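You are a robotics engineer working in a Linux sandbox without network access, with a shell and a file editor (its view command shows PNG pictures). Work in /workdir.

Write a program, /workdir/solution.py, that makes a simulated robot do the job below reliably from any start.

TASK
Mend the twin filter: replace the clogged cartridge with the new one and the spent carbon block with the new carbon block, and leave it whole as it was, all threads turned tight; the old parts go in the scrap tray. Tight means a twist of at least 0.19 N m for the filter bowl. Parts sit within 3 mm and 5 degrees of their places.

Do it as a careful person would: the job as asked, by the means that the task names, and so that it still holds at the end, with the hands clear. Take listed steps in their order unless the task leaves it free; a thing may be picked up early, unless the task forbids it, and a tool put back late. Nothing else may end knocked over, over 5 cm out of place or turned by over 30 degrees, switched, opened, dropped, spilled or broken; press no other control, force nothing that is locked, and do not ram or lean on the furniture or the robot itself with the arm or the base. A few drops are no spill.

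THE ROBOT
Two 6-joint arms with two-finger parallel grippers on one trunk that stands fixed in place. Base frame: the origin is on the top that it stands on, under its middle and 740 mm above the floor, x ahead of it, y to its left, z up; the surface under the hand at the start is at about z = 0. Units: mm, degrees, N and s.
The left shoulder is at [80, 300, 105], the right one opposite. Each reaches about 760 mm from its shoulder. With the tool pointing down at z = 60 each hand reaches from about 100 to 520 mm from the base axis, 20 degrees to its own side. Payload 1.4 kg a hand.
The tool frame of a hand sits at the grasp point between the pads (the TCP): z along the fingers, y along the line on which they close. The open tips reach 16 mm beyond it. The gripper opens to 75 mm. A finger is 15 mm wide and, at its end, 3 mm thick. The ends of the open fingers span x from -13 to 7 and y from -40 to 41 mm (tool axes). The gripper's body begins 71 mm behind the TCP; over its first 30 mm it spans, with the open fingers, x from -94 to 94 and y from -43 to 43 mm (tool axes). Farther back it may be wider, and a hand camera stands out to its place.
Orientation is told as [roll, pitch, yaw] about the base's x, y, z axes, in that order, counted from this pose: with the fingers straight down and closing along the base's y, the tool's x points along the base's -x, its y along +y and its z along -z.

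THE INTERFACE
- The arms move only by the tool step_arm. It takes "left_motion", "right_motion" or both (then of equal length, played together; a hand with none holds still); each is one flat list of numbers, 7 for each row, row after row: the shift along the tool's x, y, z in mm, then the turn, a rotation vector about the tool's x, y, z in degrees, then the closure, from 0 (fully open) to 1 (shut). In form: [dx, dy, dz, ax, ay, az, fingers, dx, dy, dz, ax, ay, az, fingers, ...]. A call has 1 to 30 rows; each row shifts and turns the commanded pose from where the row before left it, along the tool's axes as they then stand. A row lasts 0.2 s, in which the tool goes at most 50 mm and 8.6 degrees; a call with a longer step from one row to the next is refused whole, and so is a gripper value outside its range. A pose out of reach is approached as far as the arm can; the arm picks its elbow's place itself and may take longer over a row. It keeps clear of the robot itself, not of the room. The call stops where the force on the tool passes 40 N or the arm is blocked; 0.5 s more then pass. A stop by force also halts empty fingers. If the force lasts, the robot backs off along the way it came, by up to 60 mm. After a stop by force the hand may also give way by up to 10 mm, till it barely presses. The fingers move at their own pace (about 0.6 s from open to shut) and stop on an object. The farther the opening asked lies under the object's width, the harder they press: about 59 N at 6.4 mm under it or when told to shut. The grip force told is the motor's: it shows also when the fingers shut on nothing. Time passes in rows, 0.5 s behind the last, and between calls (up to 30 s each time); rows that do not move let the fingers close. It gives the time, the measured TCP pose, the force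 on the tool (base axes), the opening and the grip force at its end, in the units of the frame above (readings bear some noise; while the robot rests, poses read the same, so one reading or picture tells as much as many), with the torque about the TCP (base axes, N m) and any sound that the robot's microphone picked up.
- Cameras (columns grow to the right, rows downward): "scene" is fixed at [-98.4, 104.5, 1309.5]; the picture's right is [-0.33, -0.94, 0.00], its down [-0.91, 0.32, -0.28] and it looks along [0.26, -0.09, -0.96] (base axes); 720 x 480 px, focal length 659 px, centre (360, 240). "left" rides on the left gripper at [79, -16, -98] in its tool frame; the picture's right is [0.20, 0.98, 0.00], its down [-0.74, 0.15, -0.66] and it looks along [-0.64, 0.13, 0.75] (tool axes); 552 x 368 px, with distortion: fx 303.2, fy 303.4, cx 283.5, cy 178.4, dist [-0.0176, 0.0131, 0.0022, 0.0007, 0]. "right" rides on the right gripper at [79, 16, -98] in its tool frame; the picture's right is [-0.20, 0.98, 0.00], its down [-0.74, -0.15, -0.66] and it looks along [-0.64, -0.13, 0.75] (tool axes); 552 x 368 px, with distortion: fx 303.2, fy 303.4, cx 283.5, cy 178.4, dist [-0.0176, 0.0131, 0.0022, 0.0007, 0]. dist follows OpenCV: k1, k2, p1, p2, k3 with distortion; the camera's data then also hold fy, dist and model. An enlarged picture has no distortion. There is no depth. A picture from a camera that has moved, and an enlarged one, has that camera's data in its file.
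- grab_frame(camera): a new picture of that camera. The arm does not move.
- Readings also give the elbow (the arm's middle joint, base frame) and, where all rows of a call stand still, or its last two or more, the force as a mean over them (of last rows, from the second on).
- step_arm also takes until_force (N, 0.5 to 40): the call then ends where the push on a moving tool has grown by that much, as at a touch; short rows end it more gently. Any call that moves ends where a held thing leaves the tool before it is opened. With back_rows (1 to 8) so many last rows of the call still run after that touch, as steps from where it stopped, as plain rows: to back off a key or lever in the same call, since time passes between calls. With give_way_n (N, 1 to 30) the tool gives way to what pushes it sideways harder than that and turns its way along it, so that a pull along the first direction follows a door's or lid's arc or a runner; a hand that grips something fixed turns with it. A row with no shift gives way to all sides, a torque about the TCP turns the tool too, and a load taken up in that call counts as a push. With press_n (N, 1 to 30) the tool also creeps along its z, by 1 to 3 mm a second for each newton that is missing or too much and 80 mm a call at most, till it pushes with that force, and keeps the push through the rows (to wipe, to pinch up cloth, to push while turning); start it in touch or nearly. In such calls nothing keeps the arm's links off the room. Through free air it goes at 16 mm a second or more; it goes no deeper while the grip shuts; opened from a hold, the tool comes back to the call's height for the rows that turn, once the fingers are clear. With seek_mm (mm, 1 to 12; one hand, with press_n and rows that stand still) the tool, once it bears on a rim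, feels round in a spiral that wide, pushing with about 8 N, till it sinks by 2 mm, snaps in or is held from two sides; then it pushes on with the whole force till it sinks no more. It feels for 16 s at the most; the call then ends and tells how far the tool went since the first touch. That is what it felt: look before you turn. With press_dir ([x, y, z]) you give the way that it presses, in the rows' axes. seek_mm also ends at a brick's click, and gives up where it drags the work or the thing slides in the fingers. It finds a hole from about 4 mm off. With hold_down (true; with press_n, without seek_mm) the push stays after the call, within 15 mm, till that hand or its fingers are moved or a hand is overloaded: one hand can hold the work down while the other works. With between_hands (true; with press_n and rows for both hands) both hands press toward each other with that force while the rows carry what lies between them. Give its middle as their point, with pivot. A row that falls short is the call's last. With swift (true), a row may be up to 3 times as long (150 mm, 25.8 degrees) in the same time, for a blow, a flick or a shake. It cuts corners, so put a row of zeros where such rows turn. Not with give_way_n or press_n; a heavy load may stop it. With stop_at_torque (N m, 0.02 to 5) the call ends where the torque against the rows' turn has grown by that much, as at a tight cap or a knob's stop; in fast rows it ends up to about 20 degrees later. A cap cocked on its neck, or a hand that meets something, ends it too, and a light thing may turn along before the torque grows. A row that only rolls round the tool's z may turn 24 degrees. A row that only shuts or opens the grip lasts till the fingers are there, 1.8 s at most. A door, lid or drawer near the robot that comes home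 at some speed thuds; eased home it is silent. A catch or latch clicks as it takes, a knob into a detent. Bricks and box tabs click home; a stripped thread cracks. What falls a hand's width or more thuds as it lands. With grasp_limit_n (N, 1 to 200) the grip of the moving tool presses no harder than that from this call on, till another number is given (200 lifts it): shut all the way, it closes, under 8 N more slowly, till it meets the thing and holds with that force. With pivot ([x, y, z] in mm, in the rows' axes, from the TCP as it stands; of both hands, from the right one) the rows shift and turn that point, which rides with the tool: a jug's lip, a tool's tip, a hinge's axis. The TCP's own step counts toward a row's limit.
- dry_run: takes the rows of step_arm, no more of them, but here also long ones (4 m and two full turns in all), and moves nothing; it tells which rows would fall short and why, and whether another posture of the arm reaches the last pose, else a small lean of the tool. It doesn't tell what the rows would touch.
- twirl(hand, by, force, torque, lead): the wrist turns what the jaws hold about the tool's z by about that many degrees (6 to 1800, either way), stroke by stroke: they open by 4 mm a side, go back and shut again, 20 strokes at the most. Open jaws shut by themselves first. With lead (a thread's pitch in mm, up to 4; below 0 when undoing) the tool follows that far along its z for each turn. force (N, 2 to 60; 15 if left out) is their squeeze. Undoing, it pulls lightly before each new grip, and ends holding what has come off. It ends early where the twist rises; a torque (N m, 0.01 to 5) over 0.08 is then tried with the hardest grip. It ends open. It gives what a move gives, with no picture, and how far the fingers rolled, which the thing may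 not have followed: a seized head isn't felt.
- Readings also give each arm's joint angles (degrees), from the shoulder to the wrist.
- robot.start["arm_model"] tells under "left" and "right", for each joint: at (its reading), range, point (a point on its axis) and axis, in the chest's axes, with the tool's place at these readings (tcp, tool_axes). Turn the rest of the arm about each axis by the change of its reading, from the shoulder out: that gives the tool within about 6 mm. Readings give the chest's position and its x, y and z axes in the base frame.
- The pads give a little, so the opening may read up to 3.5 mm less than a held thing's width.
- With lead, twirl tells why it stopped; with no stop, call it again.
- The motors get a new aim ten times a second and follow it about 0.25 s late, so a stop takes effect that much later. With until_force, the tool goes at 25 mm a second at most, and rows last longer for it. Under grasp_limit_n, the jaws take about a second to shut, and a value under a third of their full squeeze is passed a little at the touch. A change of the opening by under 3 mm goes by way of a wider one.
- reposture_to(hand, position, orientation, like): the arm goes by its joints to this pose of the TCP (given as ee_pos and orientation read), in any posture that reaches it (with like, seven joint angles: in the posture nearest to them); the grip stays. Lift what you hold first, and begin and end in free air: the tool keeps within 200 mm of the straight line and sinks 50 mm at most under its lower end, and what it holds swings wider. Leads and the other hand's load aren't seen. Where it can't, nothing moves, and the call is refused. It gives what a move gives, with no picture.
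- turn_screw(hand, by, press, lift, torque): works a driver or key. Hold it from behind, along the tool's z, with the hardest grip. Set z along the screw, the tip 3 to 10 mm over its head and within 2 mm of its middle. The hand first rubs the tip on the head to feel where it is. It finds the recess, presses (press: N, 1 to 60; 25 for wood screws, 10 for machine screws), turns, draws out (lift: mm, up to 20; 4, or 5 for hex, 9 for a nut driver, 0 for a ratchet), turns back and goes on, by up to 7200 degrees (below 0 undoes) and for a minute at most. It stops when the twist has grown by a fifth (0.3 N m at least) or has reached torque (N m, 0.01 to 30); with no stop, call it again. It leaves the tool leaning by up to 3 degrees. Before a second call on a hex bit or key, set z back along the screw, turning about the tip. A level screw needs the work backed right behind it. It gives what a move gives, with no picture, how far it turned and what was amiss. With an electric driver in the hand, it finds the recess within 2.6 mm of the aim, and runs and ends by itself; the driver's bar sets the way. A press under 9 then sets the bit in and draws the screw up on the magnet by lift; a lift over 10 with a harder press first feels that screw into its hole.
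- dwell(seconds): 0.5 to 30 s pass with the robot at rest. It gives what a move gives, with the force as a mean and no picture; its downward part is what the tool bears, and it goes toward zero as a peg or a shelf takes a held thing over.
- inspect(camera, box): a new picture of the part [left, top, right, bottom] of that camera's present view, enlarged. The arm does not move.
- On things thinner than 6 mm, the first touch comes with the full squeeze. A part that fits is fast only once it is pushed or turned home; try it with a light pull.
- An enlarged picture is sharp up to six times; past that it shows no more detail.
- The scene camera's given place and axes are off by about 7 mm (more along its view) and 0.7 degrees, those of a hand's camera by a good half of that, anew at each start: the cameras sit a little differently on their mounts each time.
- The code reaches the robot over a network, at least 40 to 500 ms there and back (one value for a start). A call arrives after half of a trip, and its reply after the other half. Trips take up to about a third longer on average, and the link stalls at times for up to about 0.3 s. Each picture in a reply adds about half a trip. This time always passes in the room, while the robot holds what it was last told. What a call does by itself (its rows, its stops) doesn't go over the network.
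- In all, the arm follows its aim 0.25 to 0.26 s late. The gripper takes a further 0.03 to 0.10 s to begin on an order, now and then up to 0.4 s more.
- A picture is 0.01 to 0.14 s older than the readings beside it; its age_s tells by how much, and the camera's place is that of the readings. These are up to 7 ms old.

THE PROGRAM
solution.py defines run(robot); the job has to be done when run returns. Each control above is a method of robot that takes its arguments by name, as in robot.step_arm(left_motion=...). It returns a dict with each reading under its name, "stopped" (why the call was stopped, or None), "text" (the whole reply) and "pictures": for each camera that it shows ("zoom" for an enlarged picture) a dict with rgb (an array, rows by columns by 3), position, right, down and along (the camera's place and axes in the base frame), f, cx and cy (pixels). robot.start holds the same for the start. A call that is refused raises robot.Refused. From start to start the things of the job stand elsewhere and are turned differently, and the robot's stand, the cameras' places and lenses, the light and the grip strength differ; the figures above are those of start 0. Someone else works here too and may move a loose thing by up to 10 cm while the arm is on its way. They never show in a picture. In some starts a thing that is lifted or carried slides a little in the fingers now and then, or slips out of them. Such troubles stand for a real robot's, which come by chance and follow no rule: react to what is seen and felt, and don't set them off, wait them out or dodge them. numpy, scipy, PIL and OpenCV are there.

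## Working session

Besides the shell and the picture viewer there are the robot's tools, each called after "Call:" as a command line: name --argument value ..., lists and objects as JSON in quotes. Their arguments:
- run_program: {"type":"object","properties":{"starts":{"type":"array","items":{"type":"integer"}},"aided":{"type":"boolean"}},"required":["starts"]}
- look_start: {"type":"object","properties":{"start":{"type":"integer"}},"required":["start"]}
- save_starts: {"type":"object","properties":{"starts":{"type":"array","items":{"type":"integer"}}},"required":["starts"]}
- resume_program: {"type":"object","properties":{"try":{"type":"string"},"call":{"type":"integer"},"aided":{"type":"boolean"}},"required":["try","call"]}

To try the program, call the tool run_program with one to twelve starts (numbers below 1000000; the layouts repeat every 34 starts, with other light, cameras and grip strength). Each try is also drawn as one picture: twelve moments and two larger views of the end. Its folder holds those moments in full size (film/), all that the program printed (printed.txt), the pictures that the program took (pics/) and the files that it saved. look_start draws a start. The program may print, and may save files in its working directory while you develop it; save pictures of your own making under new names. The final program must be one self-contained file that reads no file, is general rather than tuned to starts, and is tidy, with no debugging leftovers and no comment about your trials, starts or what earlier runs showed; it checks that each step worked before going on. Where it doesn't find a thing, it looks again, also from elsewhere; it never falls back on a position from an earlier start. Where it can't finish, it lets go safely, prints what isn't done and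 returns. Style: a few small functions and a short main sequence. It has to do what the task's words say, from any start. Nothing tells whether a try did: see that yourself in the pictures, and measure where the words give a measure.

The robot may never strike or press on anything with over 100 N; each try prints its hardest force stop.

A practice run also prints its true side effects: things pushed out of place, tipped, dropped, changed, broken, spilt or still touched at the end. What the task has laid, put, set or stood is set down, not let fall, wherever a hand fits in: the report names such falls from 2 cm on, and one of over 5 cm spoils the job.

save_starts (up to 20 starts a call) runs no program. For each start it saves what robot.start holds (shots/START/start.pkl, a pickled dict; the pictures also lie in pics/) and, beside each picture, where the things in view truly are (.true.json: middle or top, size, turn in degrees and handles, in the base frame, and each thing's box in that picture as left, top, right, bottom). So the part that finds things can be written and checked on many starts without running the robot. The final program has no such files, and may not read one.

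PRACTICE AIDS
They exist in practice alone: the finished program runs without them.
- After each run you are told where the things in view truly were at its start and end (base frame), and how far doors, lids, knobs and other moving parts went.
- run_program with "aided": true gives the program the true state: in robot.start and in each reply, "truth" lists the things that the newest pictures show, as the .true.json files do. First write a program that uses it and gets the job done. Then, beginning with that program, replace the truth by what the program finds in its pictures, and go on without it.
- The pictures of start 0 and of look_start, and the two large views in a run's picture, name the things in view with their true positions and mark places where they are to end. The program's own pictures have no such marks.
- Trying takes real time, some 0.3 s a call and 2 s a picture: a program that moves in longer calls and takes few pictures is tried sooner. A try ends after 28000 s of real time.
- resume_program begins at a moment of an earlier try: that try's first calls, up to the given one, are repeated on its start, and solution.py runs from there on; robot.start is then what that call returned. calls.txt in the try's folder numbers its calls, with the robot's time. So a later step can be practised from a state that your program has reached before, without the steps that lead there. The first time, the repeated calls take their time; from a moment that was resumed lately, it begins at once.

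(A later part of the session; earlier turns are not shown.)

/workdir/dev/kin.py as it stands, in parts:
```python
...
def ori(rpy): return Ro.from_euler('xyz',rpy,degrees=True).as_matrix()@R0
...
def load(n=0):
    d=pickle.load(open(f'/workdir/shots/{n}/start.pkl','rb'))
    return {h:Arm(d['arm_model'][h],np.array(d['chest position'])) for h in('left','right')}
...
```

```bash
cd /workdir; cat dev/vis0.py; cat dev/cal1.py; cat dev/mont.py; cat tab.py
```

```text
import pickle,numpy as np,cv2,sys
from scipy.spatial.transform import Rotation as Ro
from scipy.optimize import least_squares
from scipy.ndimage import map_coordinates
np.set_printoptions(precision=2,suppress=True,linewidth=200)
class Cam:
    def __init__(s,p):
        s.rgb=p['rgb']; s.K=np.array([p['f'],p.get('fy',p['f'])]); s.c=np.array([p['cx'],p['cy']])-.5
        s.dist=np.array(p.get('dist',np.zeros(5)),float)
        s.p=np.array(p['position'],float); s.R=Ro.from_matrix(np.array([p['right'],p['down'],p['along']]).T).as_matrix()
        im=cv2.GaussianBlur(s.rgb.astype(np.float32),(0,0),.8)+4
        s.blue=(im[...,2]-im[...,0])/im.sum(2); s.lum=np.log(im.mean(2)); s.im=im
    def proj(s,P,pose=None):
        p,R=pose or (s.p,s.R)
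        Q=(P-p)@R; x=Q[...,0]/Q[...,2]; y=Q[...,1]/Q[...,2]
        k1,k2,p1,p2,k3=s.dist; r=np.minimum(x*x+y*y,2); g=1+r*(k1+r*(k2+r*k3))
        return np.stack([x*g+2*p1*x*y+p2*(r+2*x*x),y*g+p1*(r+2*y*y)+2*p2*x*y],-1)*s.K+s.c
def samp(a,uv): return map_coordinates(a,[uv[...,1],uv[...,0]],order=1,mode='nearest')
G=dict(hx=48.,hy=100.,h=28.,rr=4.,rc=29.5,hc=42.,cap=21.,zc=120.,tw=12.,tl=120.,th=3.)
def model(C,G=G):
    "edge points, tangents, outward dirs, kind ; C = camera place in filter frame"
    out=[]
    def add(P,T,N,kind): out.append((P,np.broadcast_to(T,P.shape),np.broadcast_to(N,P.shape),np.full(len(P),kind)))
    r=G['rr']; hx,hy=G['hx']-r,G['hy']-r
    for ax in(0,1):
        for sg in(-1,1):
            n=np.zeros(3);n[ax]=sg; t=np.zeros(3);t[1-ax]=1
            half=(hx,hy)[ax]; L=(hy,hx)[ax]
            near=C[ax]*sg>half+r
            s=np.linspace(-L+2,L-2,int(L/2))
            if ax==1: s=s[abs(s)>(15 if near else 0)]
            if near and ax==0 and sg<0: continue
            P=n*half+s[:,None]*t+[0,0,r if near else G['h']-r]
            N=np.cross(P-C,t);N/=np.linalg.norm(N,axis=1)[:,None];N*=np.sign(N@(n+[0,0,-1 if near else 1]))[:,None]
            add(P+r*N,t,N,0 if not near else 4)
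    for y in(52,-52):
        c=np.array([0,y,0.]); a=np.linspace(0,2*np.pi,48,endpoint=False)
        N=np.c_[np.cos(a),np.sin(a),0*a];T=np.c_[-np.sin(a),np.cos(a),0*a]
        face=(N@(C-c))>G['rc']+5
        add((c+N*G['rc']+[0,0,G['h']+.4])[face],T[face],N[face],1)
        add((c+N*G['cap']+[0,0,G['zc']])[~face],T[~face],N[~face],2 if y>0 else 3)
    for sg in(-1,1):
        s=np.linspace(-9,9,6)[:,None]
        add(np.array([0,sg*G['tl'],G['th'] if C[1]*sg<G['tl'] else 0])+s*[1,0,0],np.array([1.,0,0]),np.array([0,sg,0.]),5)
        for sx in(-1,1):
            add(np.array([sx*G['tw'],sg*110,G['th'] if C[0]*sx<G['tw'] else 0])+s*[0,.8,0],np.array([0,1.,0]),np.array([sx,0,0.]),5)
    return [np.concatenate(x) for x in zip(*out)]
def visible(P,C,kind):
    t=np.linspace(.01,.8,120)[:,None,None]; Q=P+(C-P)*t
    hid=((abs(Q[...,0])<47)&(abs(Q[...,1])<99)&(Q[...,2]<26)&(Q[...,2]>2)).any(0)&(kind==5)
    for y in(52,-52):
        d=np.hypot(Q[...,0],Q[...,1]-y)
        own=(np.hypot(P[:,0],P[:,1]-y)<31)
        hid|=((d<31)&(Q[...,2]>28)&(Q[...,2]<132)).any(0)&~own
    return ~hid
def gmask(cam,h):
    m=np.zeros(cam.rgb.shape[:2],np.uint8)
    polys={'right':[[(208,138),(228,190),(232,300),(290,300),(300,330),(410,320),(368,110),(385,110),(552,250),(552,368),(55,368),(62,335),(100,265)]],
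           'left':[[(195,112),(200,125),(160,330),(280,330),(285,308),(335,308),(342,190),(360,143),(370,150),(510,345),(510,368),(50,368),(5,270),(100,195)]]}[h]
    cv2.fillPoly(m,[np.array(p) for p in polys],1); return cv2.dilate(m,np.ones((7,7)))
def match(cam,pose,rng,mask,G=G):
    P,T,N,kind=model(pose[0],G); ok=visible(P,pose[0],kind)
    uv=cam.proj(P,pose); t=cam.proj(P+T*.1,pose)-uv; n=np.c_[t[:,1],-t[:,0]]; n/=np.linalg.norm(n,axis=1)[:,None]
    n*=np.sign(((cam.proj(P+N*.1,pose)-uv)*n).sum(1))[:,None]
    H,W=cam.lum.shape
    ok&=(uv>3).all(1)&(uv<[W-4,H-4]).all(1)&(samp(mask.astype(float),uv)==0)
    s=np.arange(-rng,rng+.01,.25); L=uv[:,None]+s[:,None]*n[:,None]
    d=lambda a:samp(a,L-n[:,None])-samp(a,L+n[:,None])
    b,l=d(cam.im[...,2]-cam.im[...,0]),d(cam.im.mean(2)); k=kind[:,None]
    sc=np.where((k==0)|(k==4)|(k==5),d(cam.im[...,2]),np.where(k==1,-d(cam.im[...,0]),np.where(k==2,d(cam.im[...,2])*1.5,abs(l)*2)))
    j=(sc*(1-.4*(s/rng)**2)).argmax(1); j2=np.clip(j[:,None]+np.arange(-4,5),0,len(s)-1); j=j2[np.arange(len(j)),np.take_along_axis(sc,j2,1).argmax(1)]
    w=sc[np.arange(len(j)),j]
    ok&=(w>10)&(j>0)&(j<len(s)-1)
    return P,uv+s[j][:,None]*n,n,ok,kind
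def bump(pose,x): return (pose[0]+x[:3],Ro.from_rotvec(np.radians(x[3:6])).as_matrix()@pose[1])
def coarse(cam,pose,mask):
    P=[];tgt=[]
    for x in np.arange(-42,43,12):
        for y in np.arange(-94,95,12):
            if min(np.hypot(x,y-52),np.hypot(x,y+52))>33: P.append([x,y,28]);tgt.append(0)
    for x in np.arange(-45,46,10):
        for y in(-110,110):
            if abs(x)>15:P.append([x,y,0]);tgt.append(1)
    for y in np.arange(-94,95,12): P.append([-58,y,0]);tgt.append(1);P.append([56,y,28]);tgt.append(1)
    for y in(52,-52):
        a0=np.arctan2(pose[0][1]-y,pose[0][0])
        for a in a0+np.linspace(-1.2,1.2,12): P.append([29.5*np.cos(a),y+29.5*np.sin(a),35]);tgt.append(2)
    for a in np.arange(12)*.52: P.append([15*np.cos(a),52+15*np.sin(a),120]);tgt.append(2)
    P=np.array(P,float);tgt=np.array(tgt); ok=visible(P,pose[0],tgt);P=P[ok];tgt=tgt[ok]
    M=[((abs(cam.blue)<.08)&(cam.lum>np.log(110))),cam.blue<-.1,cam.blue>.1]
    M=np.array([cv2.GaussianBlur(np.where(mask,.4,m).astype(np.float32),(0,0),2) for m in M]); M=np.pad(M,((0,0),(1,1),(1,1)),constant_values=.4)
    best=(-1,)
    for dz in np.arange(-8,9,2):
      for dy in np.arange(-8,9,1):
        for dx in np.arange(-8,9,1):
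            ps=(pose[0],pose[1]@Ro.from_rotvec(np.radians([dx,dy,dz])).as_matrix())
            uv=np.clip(cam.proj(P,ps).round().astype(int)+1,0,[M.shape[2]-1,M.shape[1]-1])
            sc=(M[tgt,uv[:,1],uv[:,0]]*np.where(tgt==2,2,1)).sum()
            if sc>best[0]:best=(sc,ps)
    return best[1]
def fit(cam,pose,mask,G=G,rngs=(10,8,6,4,3,2,2)):
    p0=pose
    for rng in rngs:
        P,uv,n,ok,kind=match(cam,pose,rng,mask,G)
        f=lambda x:np.r_[((cam.proj(P[ok],bump(pose,x))-uv[ok])*n[ok]).sum(1),(pose[0]+x[:3]-p0[0])/30]
        r=least_squares(f,np.zeros(6),loss='cauchy',f_scale=rng/4); pose=bump(pose,r.x)
    return pose,r,(P,uv,n,ok,kind)
def draw(cam,pose,m,sc=1):
    P,uv,n,ok,kind=m; im=cv2.resize(cam.rgb,None,fx=sc,fy=sc,interpolation=cv2.INTER_CUBIC)
    for q,o in zip(cam.proj(P,pose),ok): cv2.circle(im,tuple((((q+.5)*sc-.5)*16).astype(int)),16,(255,0,0) if o else (255,255,0),-1,cv2.LINE_AA,4)
    return im
if __name__=='__main__':
    st,log=pickle.load(open(sys.argv[1]+'/log.pkl','rb'))
    O=np.array([t['centre'] for t in st['truth'] if t['name']=='filter bowl']).mean(0)*[1,1,0]
    out=[];res=[]
    for n,k,r,l in log:
        if n!='grab_frame':continue
        h=k['camera'];cam=Cam(r['pictures'][h]);mask=gmask(cam,h)
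        pose=coarse(cam,(cam.p-O,cam.R),mask); pose,rr,m=fit(cam,pose,mask)
        cov=np.linalg.inv(rr.jac.T@rr.jac)*.3**2
        print(h,'dp',pose[0]+O-cam.p,'dR',Ro.from_matrix(pose[1]@cam.R.T).as_rotvec(degrees=True),'n',m[3].sum(),'med %.2f'%np.median(abs(rr.fun)),'sd',np.sqrt(np.diag(cov)))
        out.append(draw(cam,pose,m)); res.append((h,cam,pose,l))
    pickle.dump((O,st,[(h,p,l,c.__dict__) for h,c,p,l in res]),open(sys.argv[1]+'/poses.pkl','wb'))
    sel=[out[i] for i in(0,1,3,5,14,15,16,17,18)]
    cv2.imwrite('t.png',np.vstack([np.hstack(sel[i:i+3]) for i in(0,3,6)])[...,::-1])
import sys; sys.path.insert(0,'dev')
from vis0 import *
from kin import Arm,ori
O,st,data=pickle.load(open(sys.argv[1]+'/poses.pkl','rb'))
for h in('left','right'):
    A=Arm(st['arm_model'][h],np.array(st['chest position']))
    V=[]
    for hh,p,l,d in data:
        if hh!=h: continue
        c=Cam.__new__(Cam);c.__dict__=d
        q=np.array(l[h+'_joint angles'])[A.idx]; tp,tR=np.array(l[h+'_ee_pos']),ori(l[h+'_orientation'])
        a,B=A.fk(q)
        V.append((c,q,tp,tR,p))
        if len(V)<4: print('fk-read',a-tp,Ro.from_matrix(B@tR.T).as_rotvec(degrees=True),'mount',tR.T@(c.p-tp))
    def pose(v,x):
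        c,q,tp,tR,_=v
        a,B=A.fk(q);a2,B2=A.fk(q+x[:6]); D=B2@B.T
        return a2+D@(c.p-a)+B2@x[6:9]-O, D@c.R@Ro.from_rotvec(np.radians(x[9:12])).as_matrix()
    sig=np.r_[[3]*6,[3]*3,[.4]*3]
    def f(x):
        r=[]
        for v in V:
            p,R=pose(v,x); r+=[*(p-v[4][0]),*(4*Ro.from_matrix(R@v[4][1].T).as_rotvec(degrees=True))]
        return np.r_[r,x/sig]
    good=V
    V=[v for v in good if (h=='left' or abs((v[4][0]+O-v[0].p)[2])<7)]
    x=least_squares(f,np.zeros(12),loss='cauchy').x; V=good
    print(h,x); print(f(x)[:-12].reshape(-1,6)/[1,1,1,4,4,4]); continue
    for rng in(8,6,4,3,2,2):
        M=[match(v[0],pose(v,x),rng,gmask(v[0],h)) for v in V]
        def g(x): return np.concatenate([((v[0].proj(m[0][m[3]],pose(v,x))-m[1][m[3]])*m[2][m[3]]).sum(1) for v,m in zip(V,M)]+[x/sig*2])
        r=least_squares(g,x,loss='cauchy',f_scale=rng/4);x=r.x
    print(h,x,np.median(abs(r.fun)))
    for v in V:
        p0=pose(v,x); p,rr,m=fit(v[0],p0,gmask(v[0],h),rngs=(3,2,2))
        print(v[1],'dp',p[0]-p0[0],'dR',Ro.from_matrix(p[1]@p0[1].T).as_rotvec(degrees=True),m[3].sum(),'%.2f'%np.median(abs(rr.fun)))
import sys
from PIL import Image, ImageDraw
out,cols,sc=sys.argv[1],int(sys.argv[2]),float(sys.argv[3]); fs=sys.argv[4:]
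ims=[Image.open(f).convert('RGB') for f in fs]
w=int(max(i.width for i in ims)*sc);h=int(max(i.height for i in ims)*sc)
M=Image.new('RGB',(w*cols,h*((len(ims)+cols-1)//cols)))
for k,(i,f) in enumerate(zip(ims,fs)):
    s=min(w/i.width,h/i.height); i=i.resize((int(i.width*s),int(i.height*s)),Image.LANCZOS)
    ImageDraw.Draw(i).text((3,3),f.split('/')[-1][:-4],fill=(255,255,0))
    M.paste(i,((k%cols)*w,(k//cols)*h))
M.save(out)
import json,glob,pickle,os
import numpy as np
for s in range(34):
    f=f'shots/{s}/pics/000_scene.true.json'
    if not os.path.exists(f): continue
    t=json.load(open(f))['things']
    for c in('left','right'): t+=json.load(open(f.replace('scene',c)))['things']
    d=pickle.load(open(f'shots/{s}/start.pkl','rb'))
    g={}
    for x in t:
        if 'centre' in x: g.setdefault(x['name'],[int(v) for v in x['centre'][:2]]+[int(x['yaw'])])
    print(s,'cam',d['pictures']['scene']['position'].astype(int),'old',g.get('clogged cartridge'),'nc',g.get('new cartridge',[0]*3)[:2],'nb',g.get('new carbon block',[0]*3)[:2],'tray',g.get('scrap tray'),'leaf',g.get('twin filter leaflet'), set(g)-{'clogged cartridge','new cartridge','new carbon block','scrap tray','twin filter leaflet','filter bowl','spent carbon block','cross screwdriver','bare marble slab','finished plate stand'})
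```

```bash
cd /workdir; python tab.py; python - <<'E'
import pickle
st,log=pickle.load(open('runs/010_start1/log.pkl','rb'))
for t in st['truth']: print(t)
print(st.keys())
print(st['arm_model']['left'])
for n,k,r,l in log:
    if n=='grab_frame': print({a:b for a,b in r['pictures'][k['camera']].items() if a!='rgb'}); break
E
```

```text
0 cam [ -98  104 1309] old [310, 122, -90] nc [203, -111] nb [190, -32] tray [288, -263, -86] leaf [565, -76, -108] set()
1 cam [-144  -96 1006] old [260, 72, -90] nc [392, 7] nb [111, -155] tray [329, -244, 72] leaf [564, -24, -94] set()
2 cam [ -68  201 1017] old [260, 72, -90] nc [245, -122] nb [81, -141] tray [279, -315, -77] leaf [527, 80, -85] set()
3 cam [  -7   60 1063] old [360, 22, -90] nc [256, -311] nb [163, -240] tray [426, -293, -44] leaf [678, -13, -91] set()
4 cam [ -53 1165  440] old [360, 72, -90] nc [244, 65] nb [130, -107] tray [418, -279, -83] leaf [642, 11, -94] {'cutlery beaker'}
5 cam [ -66   86 1005] old [310, 122, -90] nc [211, -29] nb [242, -154] tray [387, -245, -97] leaf [534, 102, -104] set()
6 cam [  39  -11 1102] old [360, 122, -90] nc [246, -15] nb [119, -162] tray [395, -255, -42] leaf [592, 87, -91] set()
7 cam [-34 -88 965] old [260, 122, -90] nc [344, 15] nb [148, -36] tray [301, -148, 177] leaf [563, 61, -88] set()
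8 cam [-102 1101  486] old [310, 122, -90] nc [440, 38] nb [0, 0] tray [392, -211, -88] leaf [619, 74, -86] set()
9 cam [ 78 172 986] old [360, 122, -90] nc [245, 110] nb [230, 19] tray [352, -239, -93] leaf [582, -14, -100] set()
10 cam [ 66 842 336] old [310, 122, -90] nc [215, 3] nb [0, 0] tray [386, -164, 71] leaf [603, -9, -90] set()
11 cam [   3  -14 1021] old [310, 122, -90] nc [387, 27] nb [109, -16] tray [320, -160, -117] leaf [548, 1, -90] set()
12 cam [-254  143 1315] old [310, 72, -90] nc [161, -196] nb [256, -273] tray [410, -216, -94] leaf [606, -141, -89] set()
13 cam [-891 1105  677] old [260, 122, -90] nc [141, 126] nb [123, -64] tray [256, -276, 41] leaf [522, 23, -93] set()
14 cam [-729  728  446] old [260, 122, -90] nc [315, -123] nb [158, -117] tray [282, -263, -106] leaf [533, -37, -86] set()
16 cam [ 132  225 1021] old [360, 22, -90] nc [185, -171] nb [293, -212] tray [356, -357, -70] leaf [628, -133, -103] set()
17 cam [-625  753  458] old [310, 122, -90] nc [145, -82] nb [203, 18] tray [287, -196, 170] leaf [569, 104, -73] set()
18 cam [-1010  1539   944] old [260, 72, -90] nc [183, -211] nb [365, 73] tray [365, -197, -86] leaf [562, -21, -91] set()
19 cam [-431  509  421] old [310, 122, -90] nc [192, 111] nb [188, -108] tray [407, -238, -96] leaf [588, 127, -78] set()
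20 cam [-87 -20 626] old [360, 122, -90] nc [304, -296] nb [316, -175] tray [467, -221, -92] leaf [570, 104, -94] set()
21 cam [-119 -111  998] old [360, 122, -90] nc [204, -116] nb [201, -196] tray [427, -234, -88] leaf [543, 114, -93] set()
22 cam [-16 265 950] old [260, 72, -90] nc [85, -26] nb [328, -192] tray [162, -150, 2] leaf [557, -33, -97] set()
23 cam [-56   3 962] old [310, 122, -90] nc [447, 56] nb [180, 0] tray [388, -161, -97] leaf [630, -46, -89] set()
24 cam [-330  645  423] old [310, 122, -90] nc [118, -156] nb [157, 16] tray [394, -183, -97] leaf [609, 57, -86] set()
25 cam [-110   17  998] old [310, 72, -90] nc [178, -15] nb [112, -166] tray [327, -295, -89] leaf [621, -50, -88] {'rail screw'}
26 cam [-1032  1201  1273] old [310, 122, -90] nc [233, -26] nb [421, 17] tray [303, -264, 1] leaf [599, -12, -84] set()
27 cam [ 99 827 406] old [310, 122, -90] nc [402, -83] nb [182, -190] tray [398, -252, -99] leaf [599, 60, -93] set()
28 cam [-580 2500  878] old [360, 72, -90] nc [138, -159] nb [106, -78] tray [373, -197, -167] leaf [627, -4, -99] {'cutlery beaker'}
29 cam [  60   64 1016] old [360, 22, -90] nc [253, -329] nb [228, -111] tray [428, -238, 166] leaf [666, -111, -90] set()
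30 cam [ 67 809 395] old [310, 122, -90] nc [150, 56] nb [308, -84] tray [339, -218, -88] leaf [576, 63, -105] set()
31 cam [   7   61 1016] old [310, 122, -90] nc [252, -341] nb [102, -100] tray [353, -155, -90] leaf [572, -17, -84] set()
32 cam [-311 1421  637] old [360, 122, -90] nc [251, -158] nb [0, 0] tray [422, -232, -73] leaf [647, 48, -83] set()
33 cam [  51  -69 1004] old [360, 72, -90] nc [159, -221] nb [253, 23] tray [333, -196, -88] leaf [560, 19, -86] {'cutlery beaker'}
{'name': 'new cartridge', 'centre': [392.0, 7.0, 46.0], 'size': [42.0, 42.0, 92.0], 'yaw': -159.0, 'tilt': 0, 'foot_top_z': [0.0, 92.0]}
{'name': 'new carbon block', 'centre': [111.0, -155.0, 46.0], 'size': [42.0, 42.0, 92.0], 'yaw': -122.0, 'tilt': 0, 'foot_top_z': [0.0, 92.0]}
{'name': 'filter bowl', 'centre': [260.0, 72.0, 80.0], 'size': [59.0, 59.0, 102.0], 'yaw': -90.0, 'tilt': 0, 'foot_top_z': [28.0, 131.0]}
{'name': 'filter bowl', 'centre': [260.0, -32.0, 80.0], 'size': [59.0, 59.0, 102.0], 'yaw': -90.0, 'tilt': 0, 'foot_top_z': [28.0, 131.0]}
{'name': 'clogged cartridge', 'centre': [260.0, 72.0, 74.0], 'size': [42.0, 42.0, 92.0], 'yaw': -90.0, 'tilt': 0, 'foot_top_z': [28.0, 120.0]}
{'name': 'spent carbon block', 'centre': [260.0, -32.0, 74.0], 'size': [42.0, 42.0, 92.0], 'yaw': -90.0, 'tilt': 0, 'foot_top_z': [28.0, 120.0]}
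{'name': 'scrap', 'top': [329.0, -244.0, 4.0], 'size': [162.0, 122.0], 'yaw': 72.0}
{'name': 'scrap tray', 'centre': [329.0, -244.0, 15.0], 'size': [170.0, 130.0, 30.0], 'yaw': 72.0, 'tilt': 0, 'foot_top_z': [0.0, 30.0]}
{'name': 'cross screwdriver', 'centre': [385.0, 440.0, 15.0], 'size': [204.0, 34.0, 31.0], 'yaw': -90.0, 'tilt': 0, 'foot_top_z': [0.0, 31.0], 'handles': [[385.0, 496.0, 15.0]]}
{'name': 'bare marble slab', 'centre': [250.0, 500.0, 16.0], 'size': [310.0, 150.0, 32.0], 'yaw': -90.0, 'tilt': 0, 'foot_top_z': [0.0, 32.0]}
{'name': 'twin filter leaflet', 'centre': [564.0, -24.0, 133.0], 'size': [420.0, 193.0, 265.0], 'yaw': -94.0, 'tilt': 0, 'foot_top_z': [0.0, 265.0]}
{'name': 'finished plate stand', 'centre': [570.0, 560.0, 64.0], 'size': [310.0, 150.0, 128.0], 'yaw': -90.0, 'tilt': 0, 'foot_top_z': [0.0, 128.0]}
dict_keys(['stopped', 'text', 'time_s', 'left_ee_pos', 'left_orientation', 'left_force', 'left_ft_torque', 'left_finger_gap', 'left_grasp_force', 'left_joint angles', 'left_elbow', 'right_ee_pos', 'right_orientation', 'right_force', 'right_ft_torque', 'right_finger_gap', 'right_grasp_force', 'right_joint angles', 'right_elbow', 'chest position', 'chest axes', 'truth', 'pictures', 'arm_model'])
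{'at': [0.36, 25.8, 0.0, 78.35, 76.98, 89.75, 0.45], 'range': [[-148.0, 173.0], [-88.0, 118.0], [0.0, 0.0], [2.0, 175.0], [-88.0, 88.0], [2.0, 178.0], [-118.0, 118.0]], 'point': [[60.0, 300.0, -40.9], [80.0, 299.8, 0.0], [80.0, 299.8, 0.0], [194.9, 299.1, 237.7], [447.1, 297.6, 236.0], [485.2, 297.3, 161.3], [445.0, 297.4, 126.7]], 'axis': [[0.0, 0.0, -1.0], [0.0063, 1.0, 0.0], [0.0, 0.0, 0.0], [0.0063, 1.0, 0.0], [0.0063, 1.0, 0.0], [0.9998, -0.0063, -0.0197], [0.0197, 0.0043, 0.9998]], 'slides': [False, False, False, False, False, False, False], 'tcp': [398.4, 296.8, -3.4], 'tool_axes': [[-0.9998, -0.0016, 0.0197], [-0.0016, 1.0, -0.0042], [-0.0197, -0.0043, -0.9998]]}
{'position': array([236.8, 122.3, 413.5]), 'right': array([-0.9751, -0.1732, -0.1385]), 'down': array([-0.1848,  0.9799,  0.0753]), 'along': array([ 0.1227,  0.0989, -0.9875]), 'f': 303.2, 'cx': 283.5, 'cy': 178.4, 'fy': 303.4, 'dist': array([-0.0176,  0.0131,  0.0022,  0.0007,  0.    ]), 'model': 'radial', 'age_s': 0.04}
```

```bash
cd /workdir; ls runs/010_start1/pics | head -50; python dev/mont.py t.png 3 1 $(ls runs/010_start1/pics/*left*.png | head -9)
```

```text
000_left.json
000_left.png
000_right.json
000_right.png
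000_scene.json
000_scene.png
004_left.json
004_left.png
006_left.json
006_left.png
009_left.json
009_left.png
011_left.json
011_left.png
014_left.json
014_left.png
016_left.json
016_left.png
019_left.json
019_left.png
021_left.json
021_left.png
026_right.json
026_right.png
029_right.json
029_right.png
031_right.json
031_right.png
034_right.json
034_right.png
036_right.json
036_right.png
039_right.json
039_right.png
041_right.json
041_right.png
044_right.json
044_right.png
046_right.json
046_right.png
```

View /workdir/t.png

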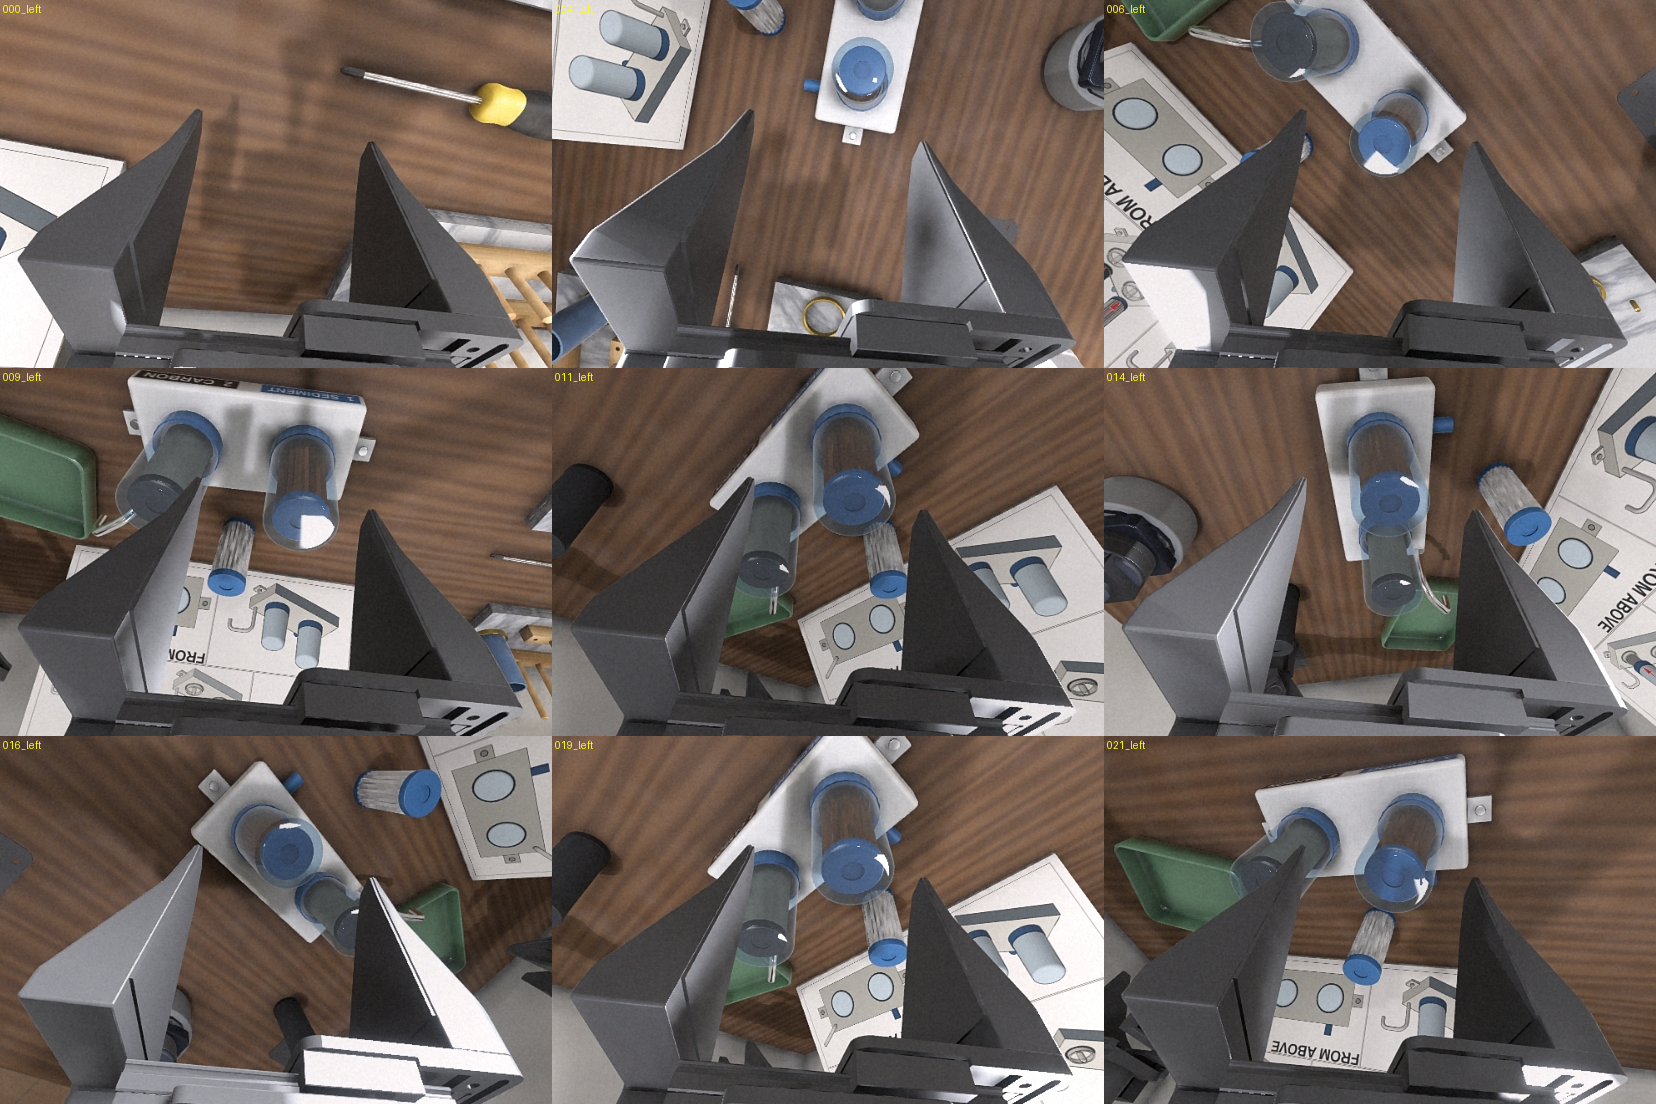

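```bash
cd /workdir; cat > dev/data.py <<'E'
import pickle,numpy as np
STARTS=[1,2,4,7,10,13,18,20]
def load(s,run='010'):
    st,log=pickle.load(open(f'/workdir/runs/{run}_start{s}/log.pkl','rb'))
    V={'left':[],'right':[]}
    for n,k,r,l in log:
        if n=='grab_frame': V[k['camera']].append((r['pictures'][k['camera']],l))
    return st,V
E
python - <<'E'
import sys; sys.path.insert(0,'dev')
from data import *
import cv2
ims=[]
for s in STARTS:
    st,V=load(s)
    for h,i in(('left',2),('right',8)):
        p=V[h][i][0]; ims.append(p['rgb'][:250,60:500]); print(s,h,p['f'],p['cx'],p['cy'],p['dist'],p['age_s'])
cv2.imwrite('t.png',np.vstack([np.hstack(ims[i:i+4]) for i in range(0,16,4)])[...,::-1])
E
```

```text
1 left 303.2 283.5 178.4 [-0.0176  0.0131  0.0022  0.0007  0.    ] 0.026
1 right 303.2 283.5 178.4 [-0.0176  0.0131  0.0022  0.0007  0.    ] 0.032
2 left 303.2 283.5 178.4 [-0.0176  0.0131  0.0022  0.0007  0.    ] 0.078
2 right 303.2 283.5 178.4 [-0.0176  0.0131  0.0022  0.0007  0.    ] 0.088
4 left 303.2 283.5 178.4 [-0.0176  0.0131  0.0022  0.0007  0.    ] 0.113
4 right 303.2 283.5 178.4 [-0.0176  0.0131  0.0022  0.0007  0.    ] 0.104
7 left 303.2 283.5 178.4 [-0.0176  0.0131  0.0022  0.0007  0.    ] 0.018
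7 right 303.2 283.5 178.4 [-0.0176  0.0131  0.0022  0.0007  0.    ] 0.031
10 left 303.2 283.5 178.4 [-0.0176  0.0131  0.0022  0.0007  0.    ] 0.104
10 right 303.2 283.5 178.4 [-0.0176  0.0131  0.0022  0.0007  0.    ] 0.104
13 left 303.2 283.5 178.4 [-0.0176  0.0131  0.0022  0.0007  0.    ] 0.043
13 right 303.2 283.5 178.4 [-0.0176  0.0131  0.0022  0.0007  0.    ] 0.053
18 left 303.2 283.5 178.4 [-0.0176  0.0131  0.0022  0.0007  0.    ] 0.096
18 right 303.2 283.5 178.4 [-0.0176  0.0131  0.0022  0.0007  0.    ] 0.075
20 left 303.2 283.5 178.4 [-0.0176  0.0131  0.0022  0.0007  0.    ] 0.046
20 right 303.2 283.5 178.4 [-0.0176  0.0131  0.0022  0.0007  0.    ] 0.044
```

View /workdir/t.png

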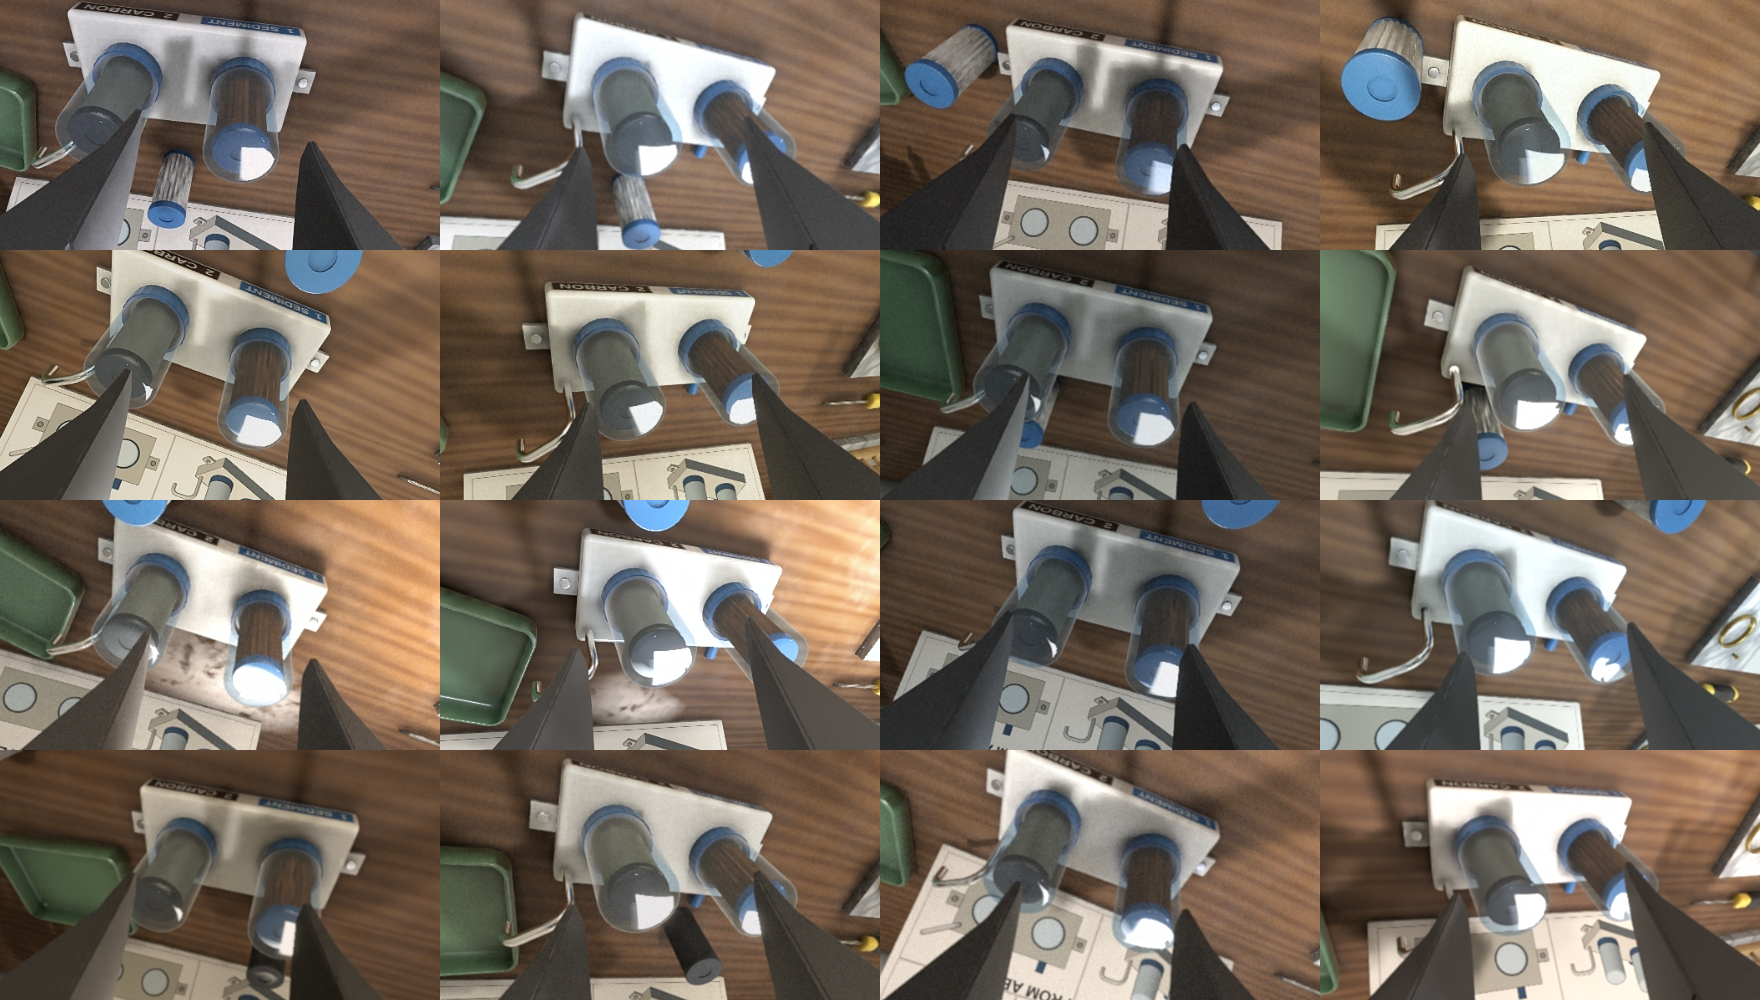

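```bash
cd /workdir; python - <<'E'
import pickle,os,numpy as np,sys
sys.path.insert(0,'dev')
from kin import ori
np.set_printoptions(precision=2,suppress=True,linewidth=200)
ims=[]
for s in range(34):
    f=f'shots/{s}/start.pkl'
    if not os.path.exists(f): continue
    d=pickle.load(open(f,'rb')); p=d['pictures']['left']; R=ori(d['left_orientation'])
    if s<8: print(s,p['f'],p['cx'],p['cy'],p['rgb'].shape,d['pictures']['scene']['f'],R.T@(p['position']-d['left_ee_pos']),R.T@p['along'],d['chest position'],d['arm_model']['left']['point'][0],d['left_ee_pos'])
    ims.append((p['f'],p['cx'],d['pictures']['right']['f']))
print(set(ims))
E
ls runs/005_start0/pics runs/006_start0/pics runs/007_start0/pics runs/008_start0/pics runs/009_start0/pics | grep png | tr '\n' ' '
```

```text
0 303.2 283.5 178.4 (368, 552, 3) 659.4 [ 79.35 -15.84 -97.1 ] [-0.65  0.13  0.75] [-0.0, 0.0, 105.1] [60.0, 300.0, -40.9] [398.2, 296.7, 103.8]
1 303.2 283.5 178.4 (368, 552, 3) 530.4 [ 79.77 -16.   -95.23] [-0.64  0.13  0.76] [0.1, 0.1, 105.1] [60.0, 300.0, -40.9] [398.2, 296.7, 101.7]
2 303.2 283.5 178.4 (368, 552, 3) 659.4 [ 78.3  -16.04 -97.26] [-0.64  0.13  0.75] [-0.1, -0.1, 104.8] [60.0, 300.0, -40.9] [397.0, 296.7, 109.2]
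3 303.2 283.5 178.4 (368, 552, 3) 659.4 [ 78.61 -16.74 -97.19] [-0.64  0.13  0.76] [0.1, -0.1, 105.1] [60.0, 300.0, -40.9] [398.3, 296.8, 122.6]
4 303.2 283.5 178.4 (368, 552, 3) 659.4 [ 78.85 -16.37 -97.05] [-0.64  0.13  0.76] [-0.0, 0.0, 105.1] [60.0, 300.0, -40.9] [397.0, 296.5, 110.4]
5 303.2 283.5 178.4 (368, 552, 3) 659.4 [ 77.4  -16.2  -95.98] [-0.64  0.13  0.75] [-0.1, -0.1, 104.9] [60.0, 300.0, -40.9] [397.3, 296.5, 102.5]
6 303.2 283.5 178.4 (368, 552, 3) 447.4 [ 78.53 -15.94 -97.19] [-0.64  0.13  0.75] [-0.0, -0.0, 105.1] [60.0, 300.0, -40.9] [397.7, 296.8, 122.4]
7 303.2 283.5 178.4 (368, 552, 3) 515.9 [ 78.53 -16.94 -97.48] [-0.64  0.13  0.75] [0.0, -0.0, 105.0] [60.0, 300.0, -40.9] [397.4, 296.9, 109.7]
{(303.2, 283.5, 303.2)}
000_left.png 000_right.png 000_scene.png 004_left.png 008_left.png 009_zoom.png 012_left.png 015_left.png 018_left.png 021_left.png 024_left.png 027_left.png 030_left.png 032_left.png 035_left.png 037_left.png 039_left.png 041_left.png 045_left.png 047_left.png 050_left.png 053_left.png 056_left.png 058_left.png 060_left.png 063_left.png 065_left.png 067_left.png 068_zoom.png 070_zoom.png 071_left.png 070_left.png 073_left.png 076_left.png 081_left.png 083_left.png 086_left.png 091_left.png 093_left.png 096_left.png 101_left.png 103_left.png 106_left.png 111_left.png 113_left.png 116_left.png 121_left.png 123_left.png 126_left.png 043_left.png 047_left.png 049_left.png 054_left.png 056_left.png 061_left.png 063_left.png 068_left.png 070_left.png 075_left.png 077_left.png 081_left.png 084_left.png 088_left.png 090_left.png 095_left.png 100_left.png 103_left.png 106_left.png 109_left.png 112_left.png 122_left.png 127_left.png 131_left.png 135_left.png 146_left.png 150_left.png 154_left.png 158_left.png 163_left.png 167_left.png 171_left.png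 175_left.png 180_left.png 184_left.png 
```

```bash
cd /workdir; cat > dev/cls.py <<'E'
import sys; sys.path.insert(0,'dev')
from data import *
import cv2
def ramp(x,a,b): return np.clip((x-a)/(b-a),0,1)
def classes(rgb):
    im=cv2.GaussianBlur(rgb.astype(np.float32),(0,0),.8)+5
    r,g,b=np.log(im).transpose(2,0,1)
    green=ramp(g-np.maximum(r,b),.06,.14)
    blue=ramp(b-r,.15,.35)*(1-green)
    wood=ramp(r-b,.22,.42)*(1-green)
    grey=1-green-blue-wood
    lev=np.median(b[wood>.9])
    white=grey*ramp(b-lev,.45,.75)
    return np.stack([wood,white,grey-white,blue,green],-1)
pal=np.array([[160,90,30],[255,255,255],[0,0,0],[0,80,255],[0,200,0]])
ims=[]
for s in STARTS:
    st,V=load(s)
    for h,i in(('left',int(sys.argv[1])),('right',int(sys.argv[2]))):
        p=V[h][i][0]; c=(classes(p['rgb'])@pal).astype(np.uint8)
        ims.append(cv2.resize(np.hstack([p['rgb'],c]),None,fx=.8,fy=.8,interpolation=cv2.INTER_AREA)[:240])
cv2.imwrite('t.png',np.vstack([np.hstack(ims[i:i+2]) for i in range(0,16,2)])[...,::-1])
E
python dev/cls.py 0 1
```

```text
(no output)
```

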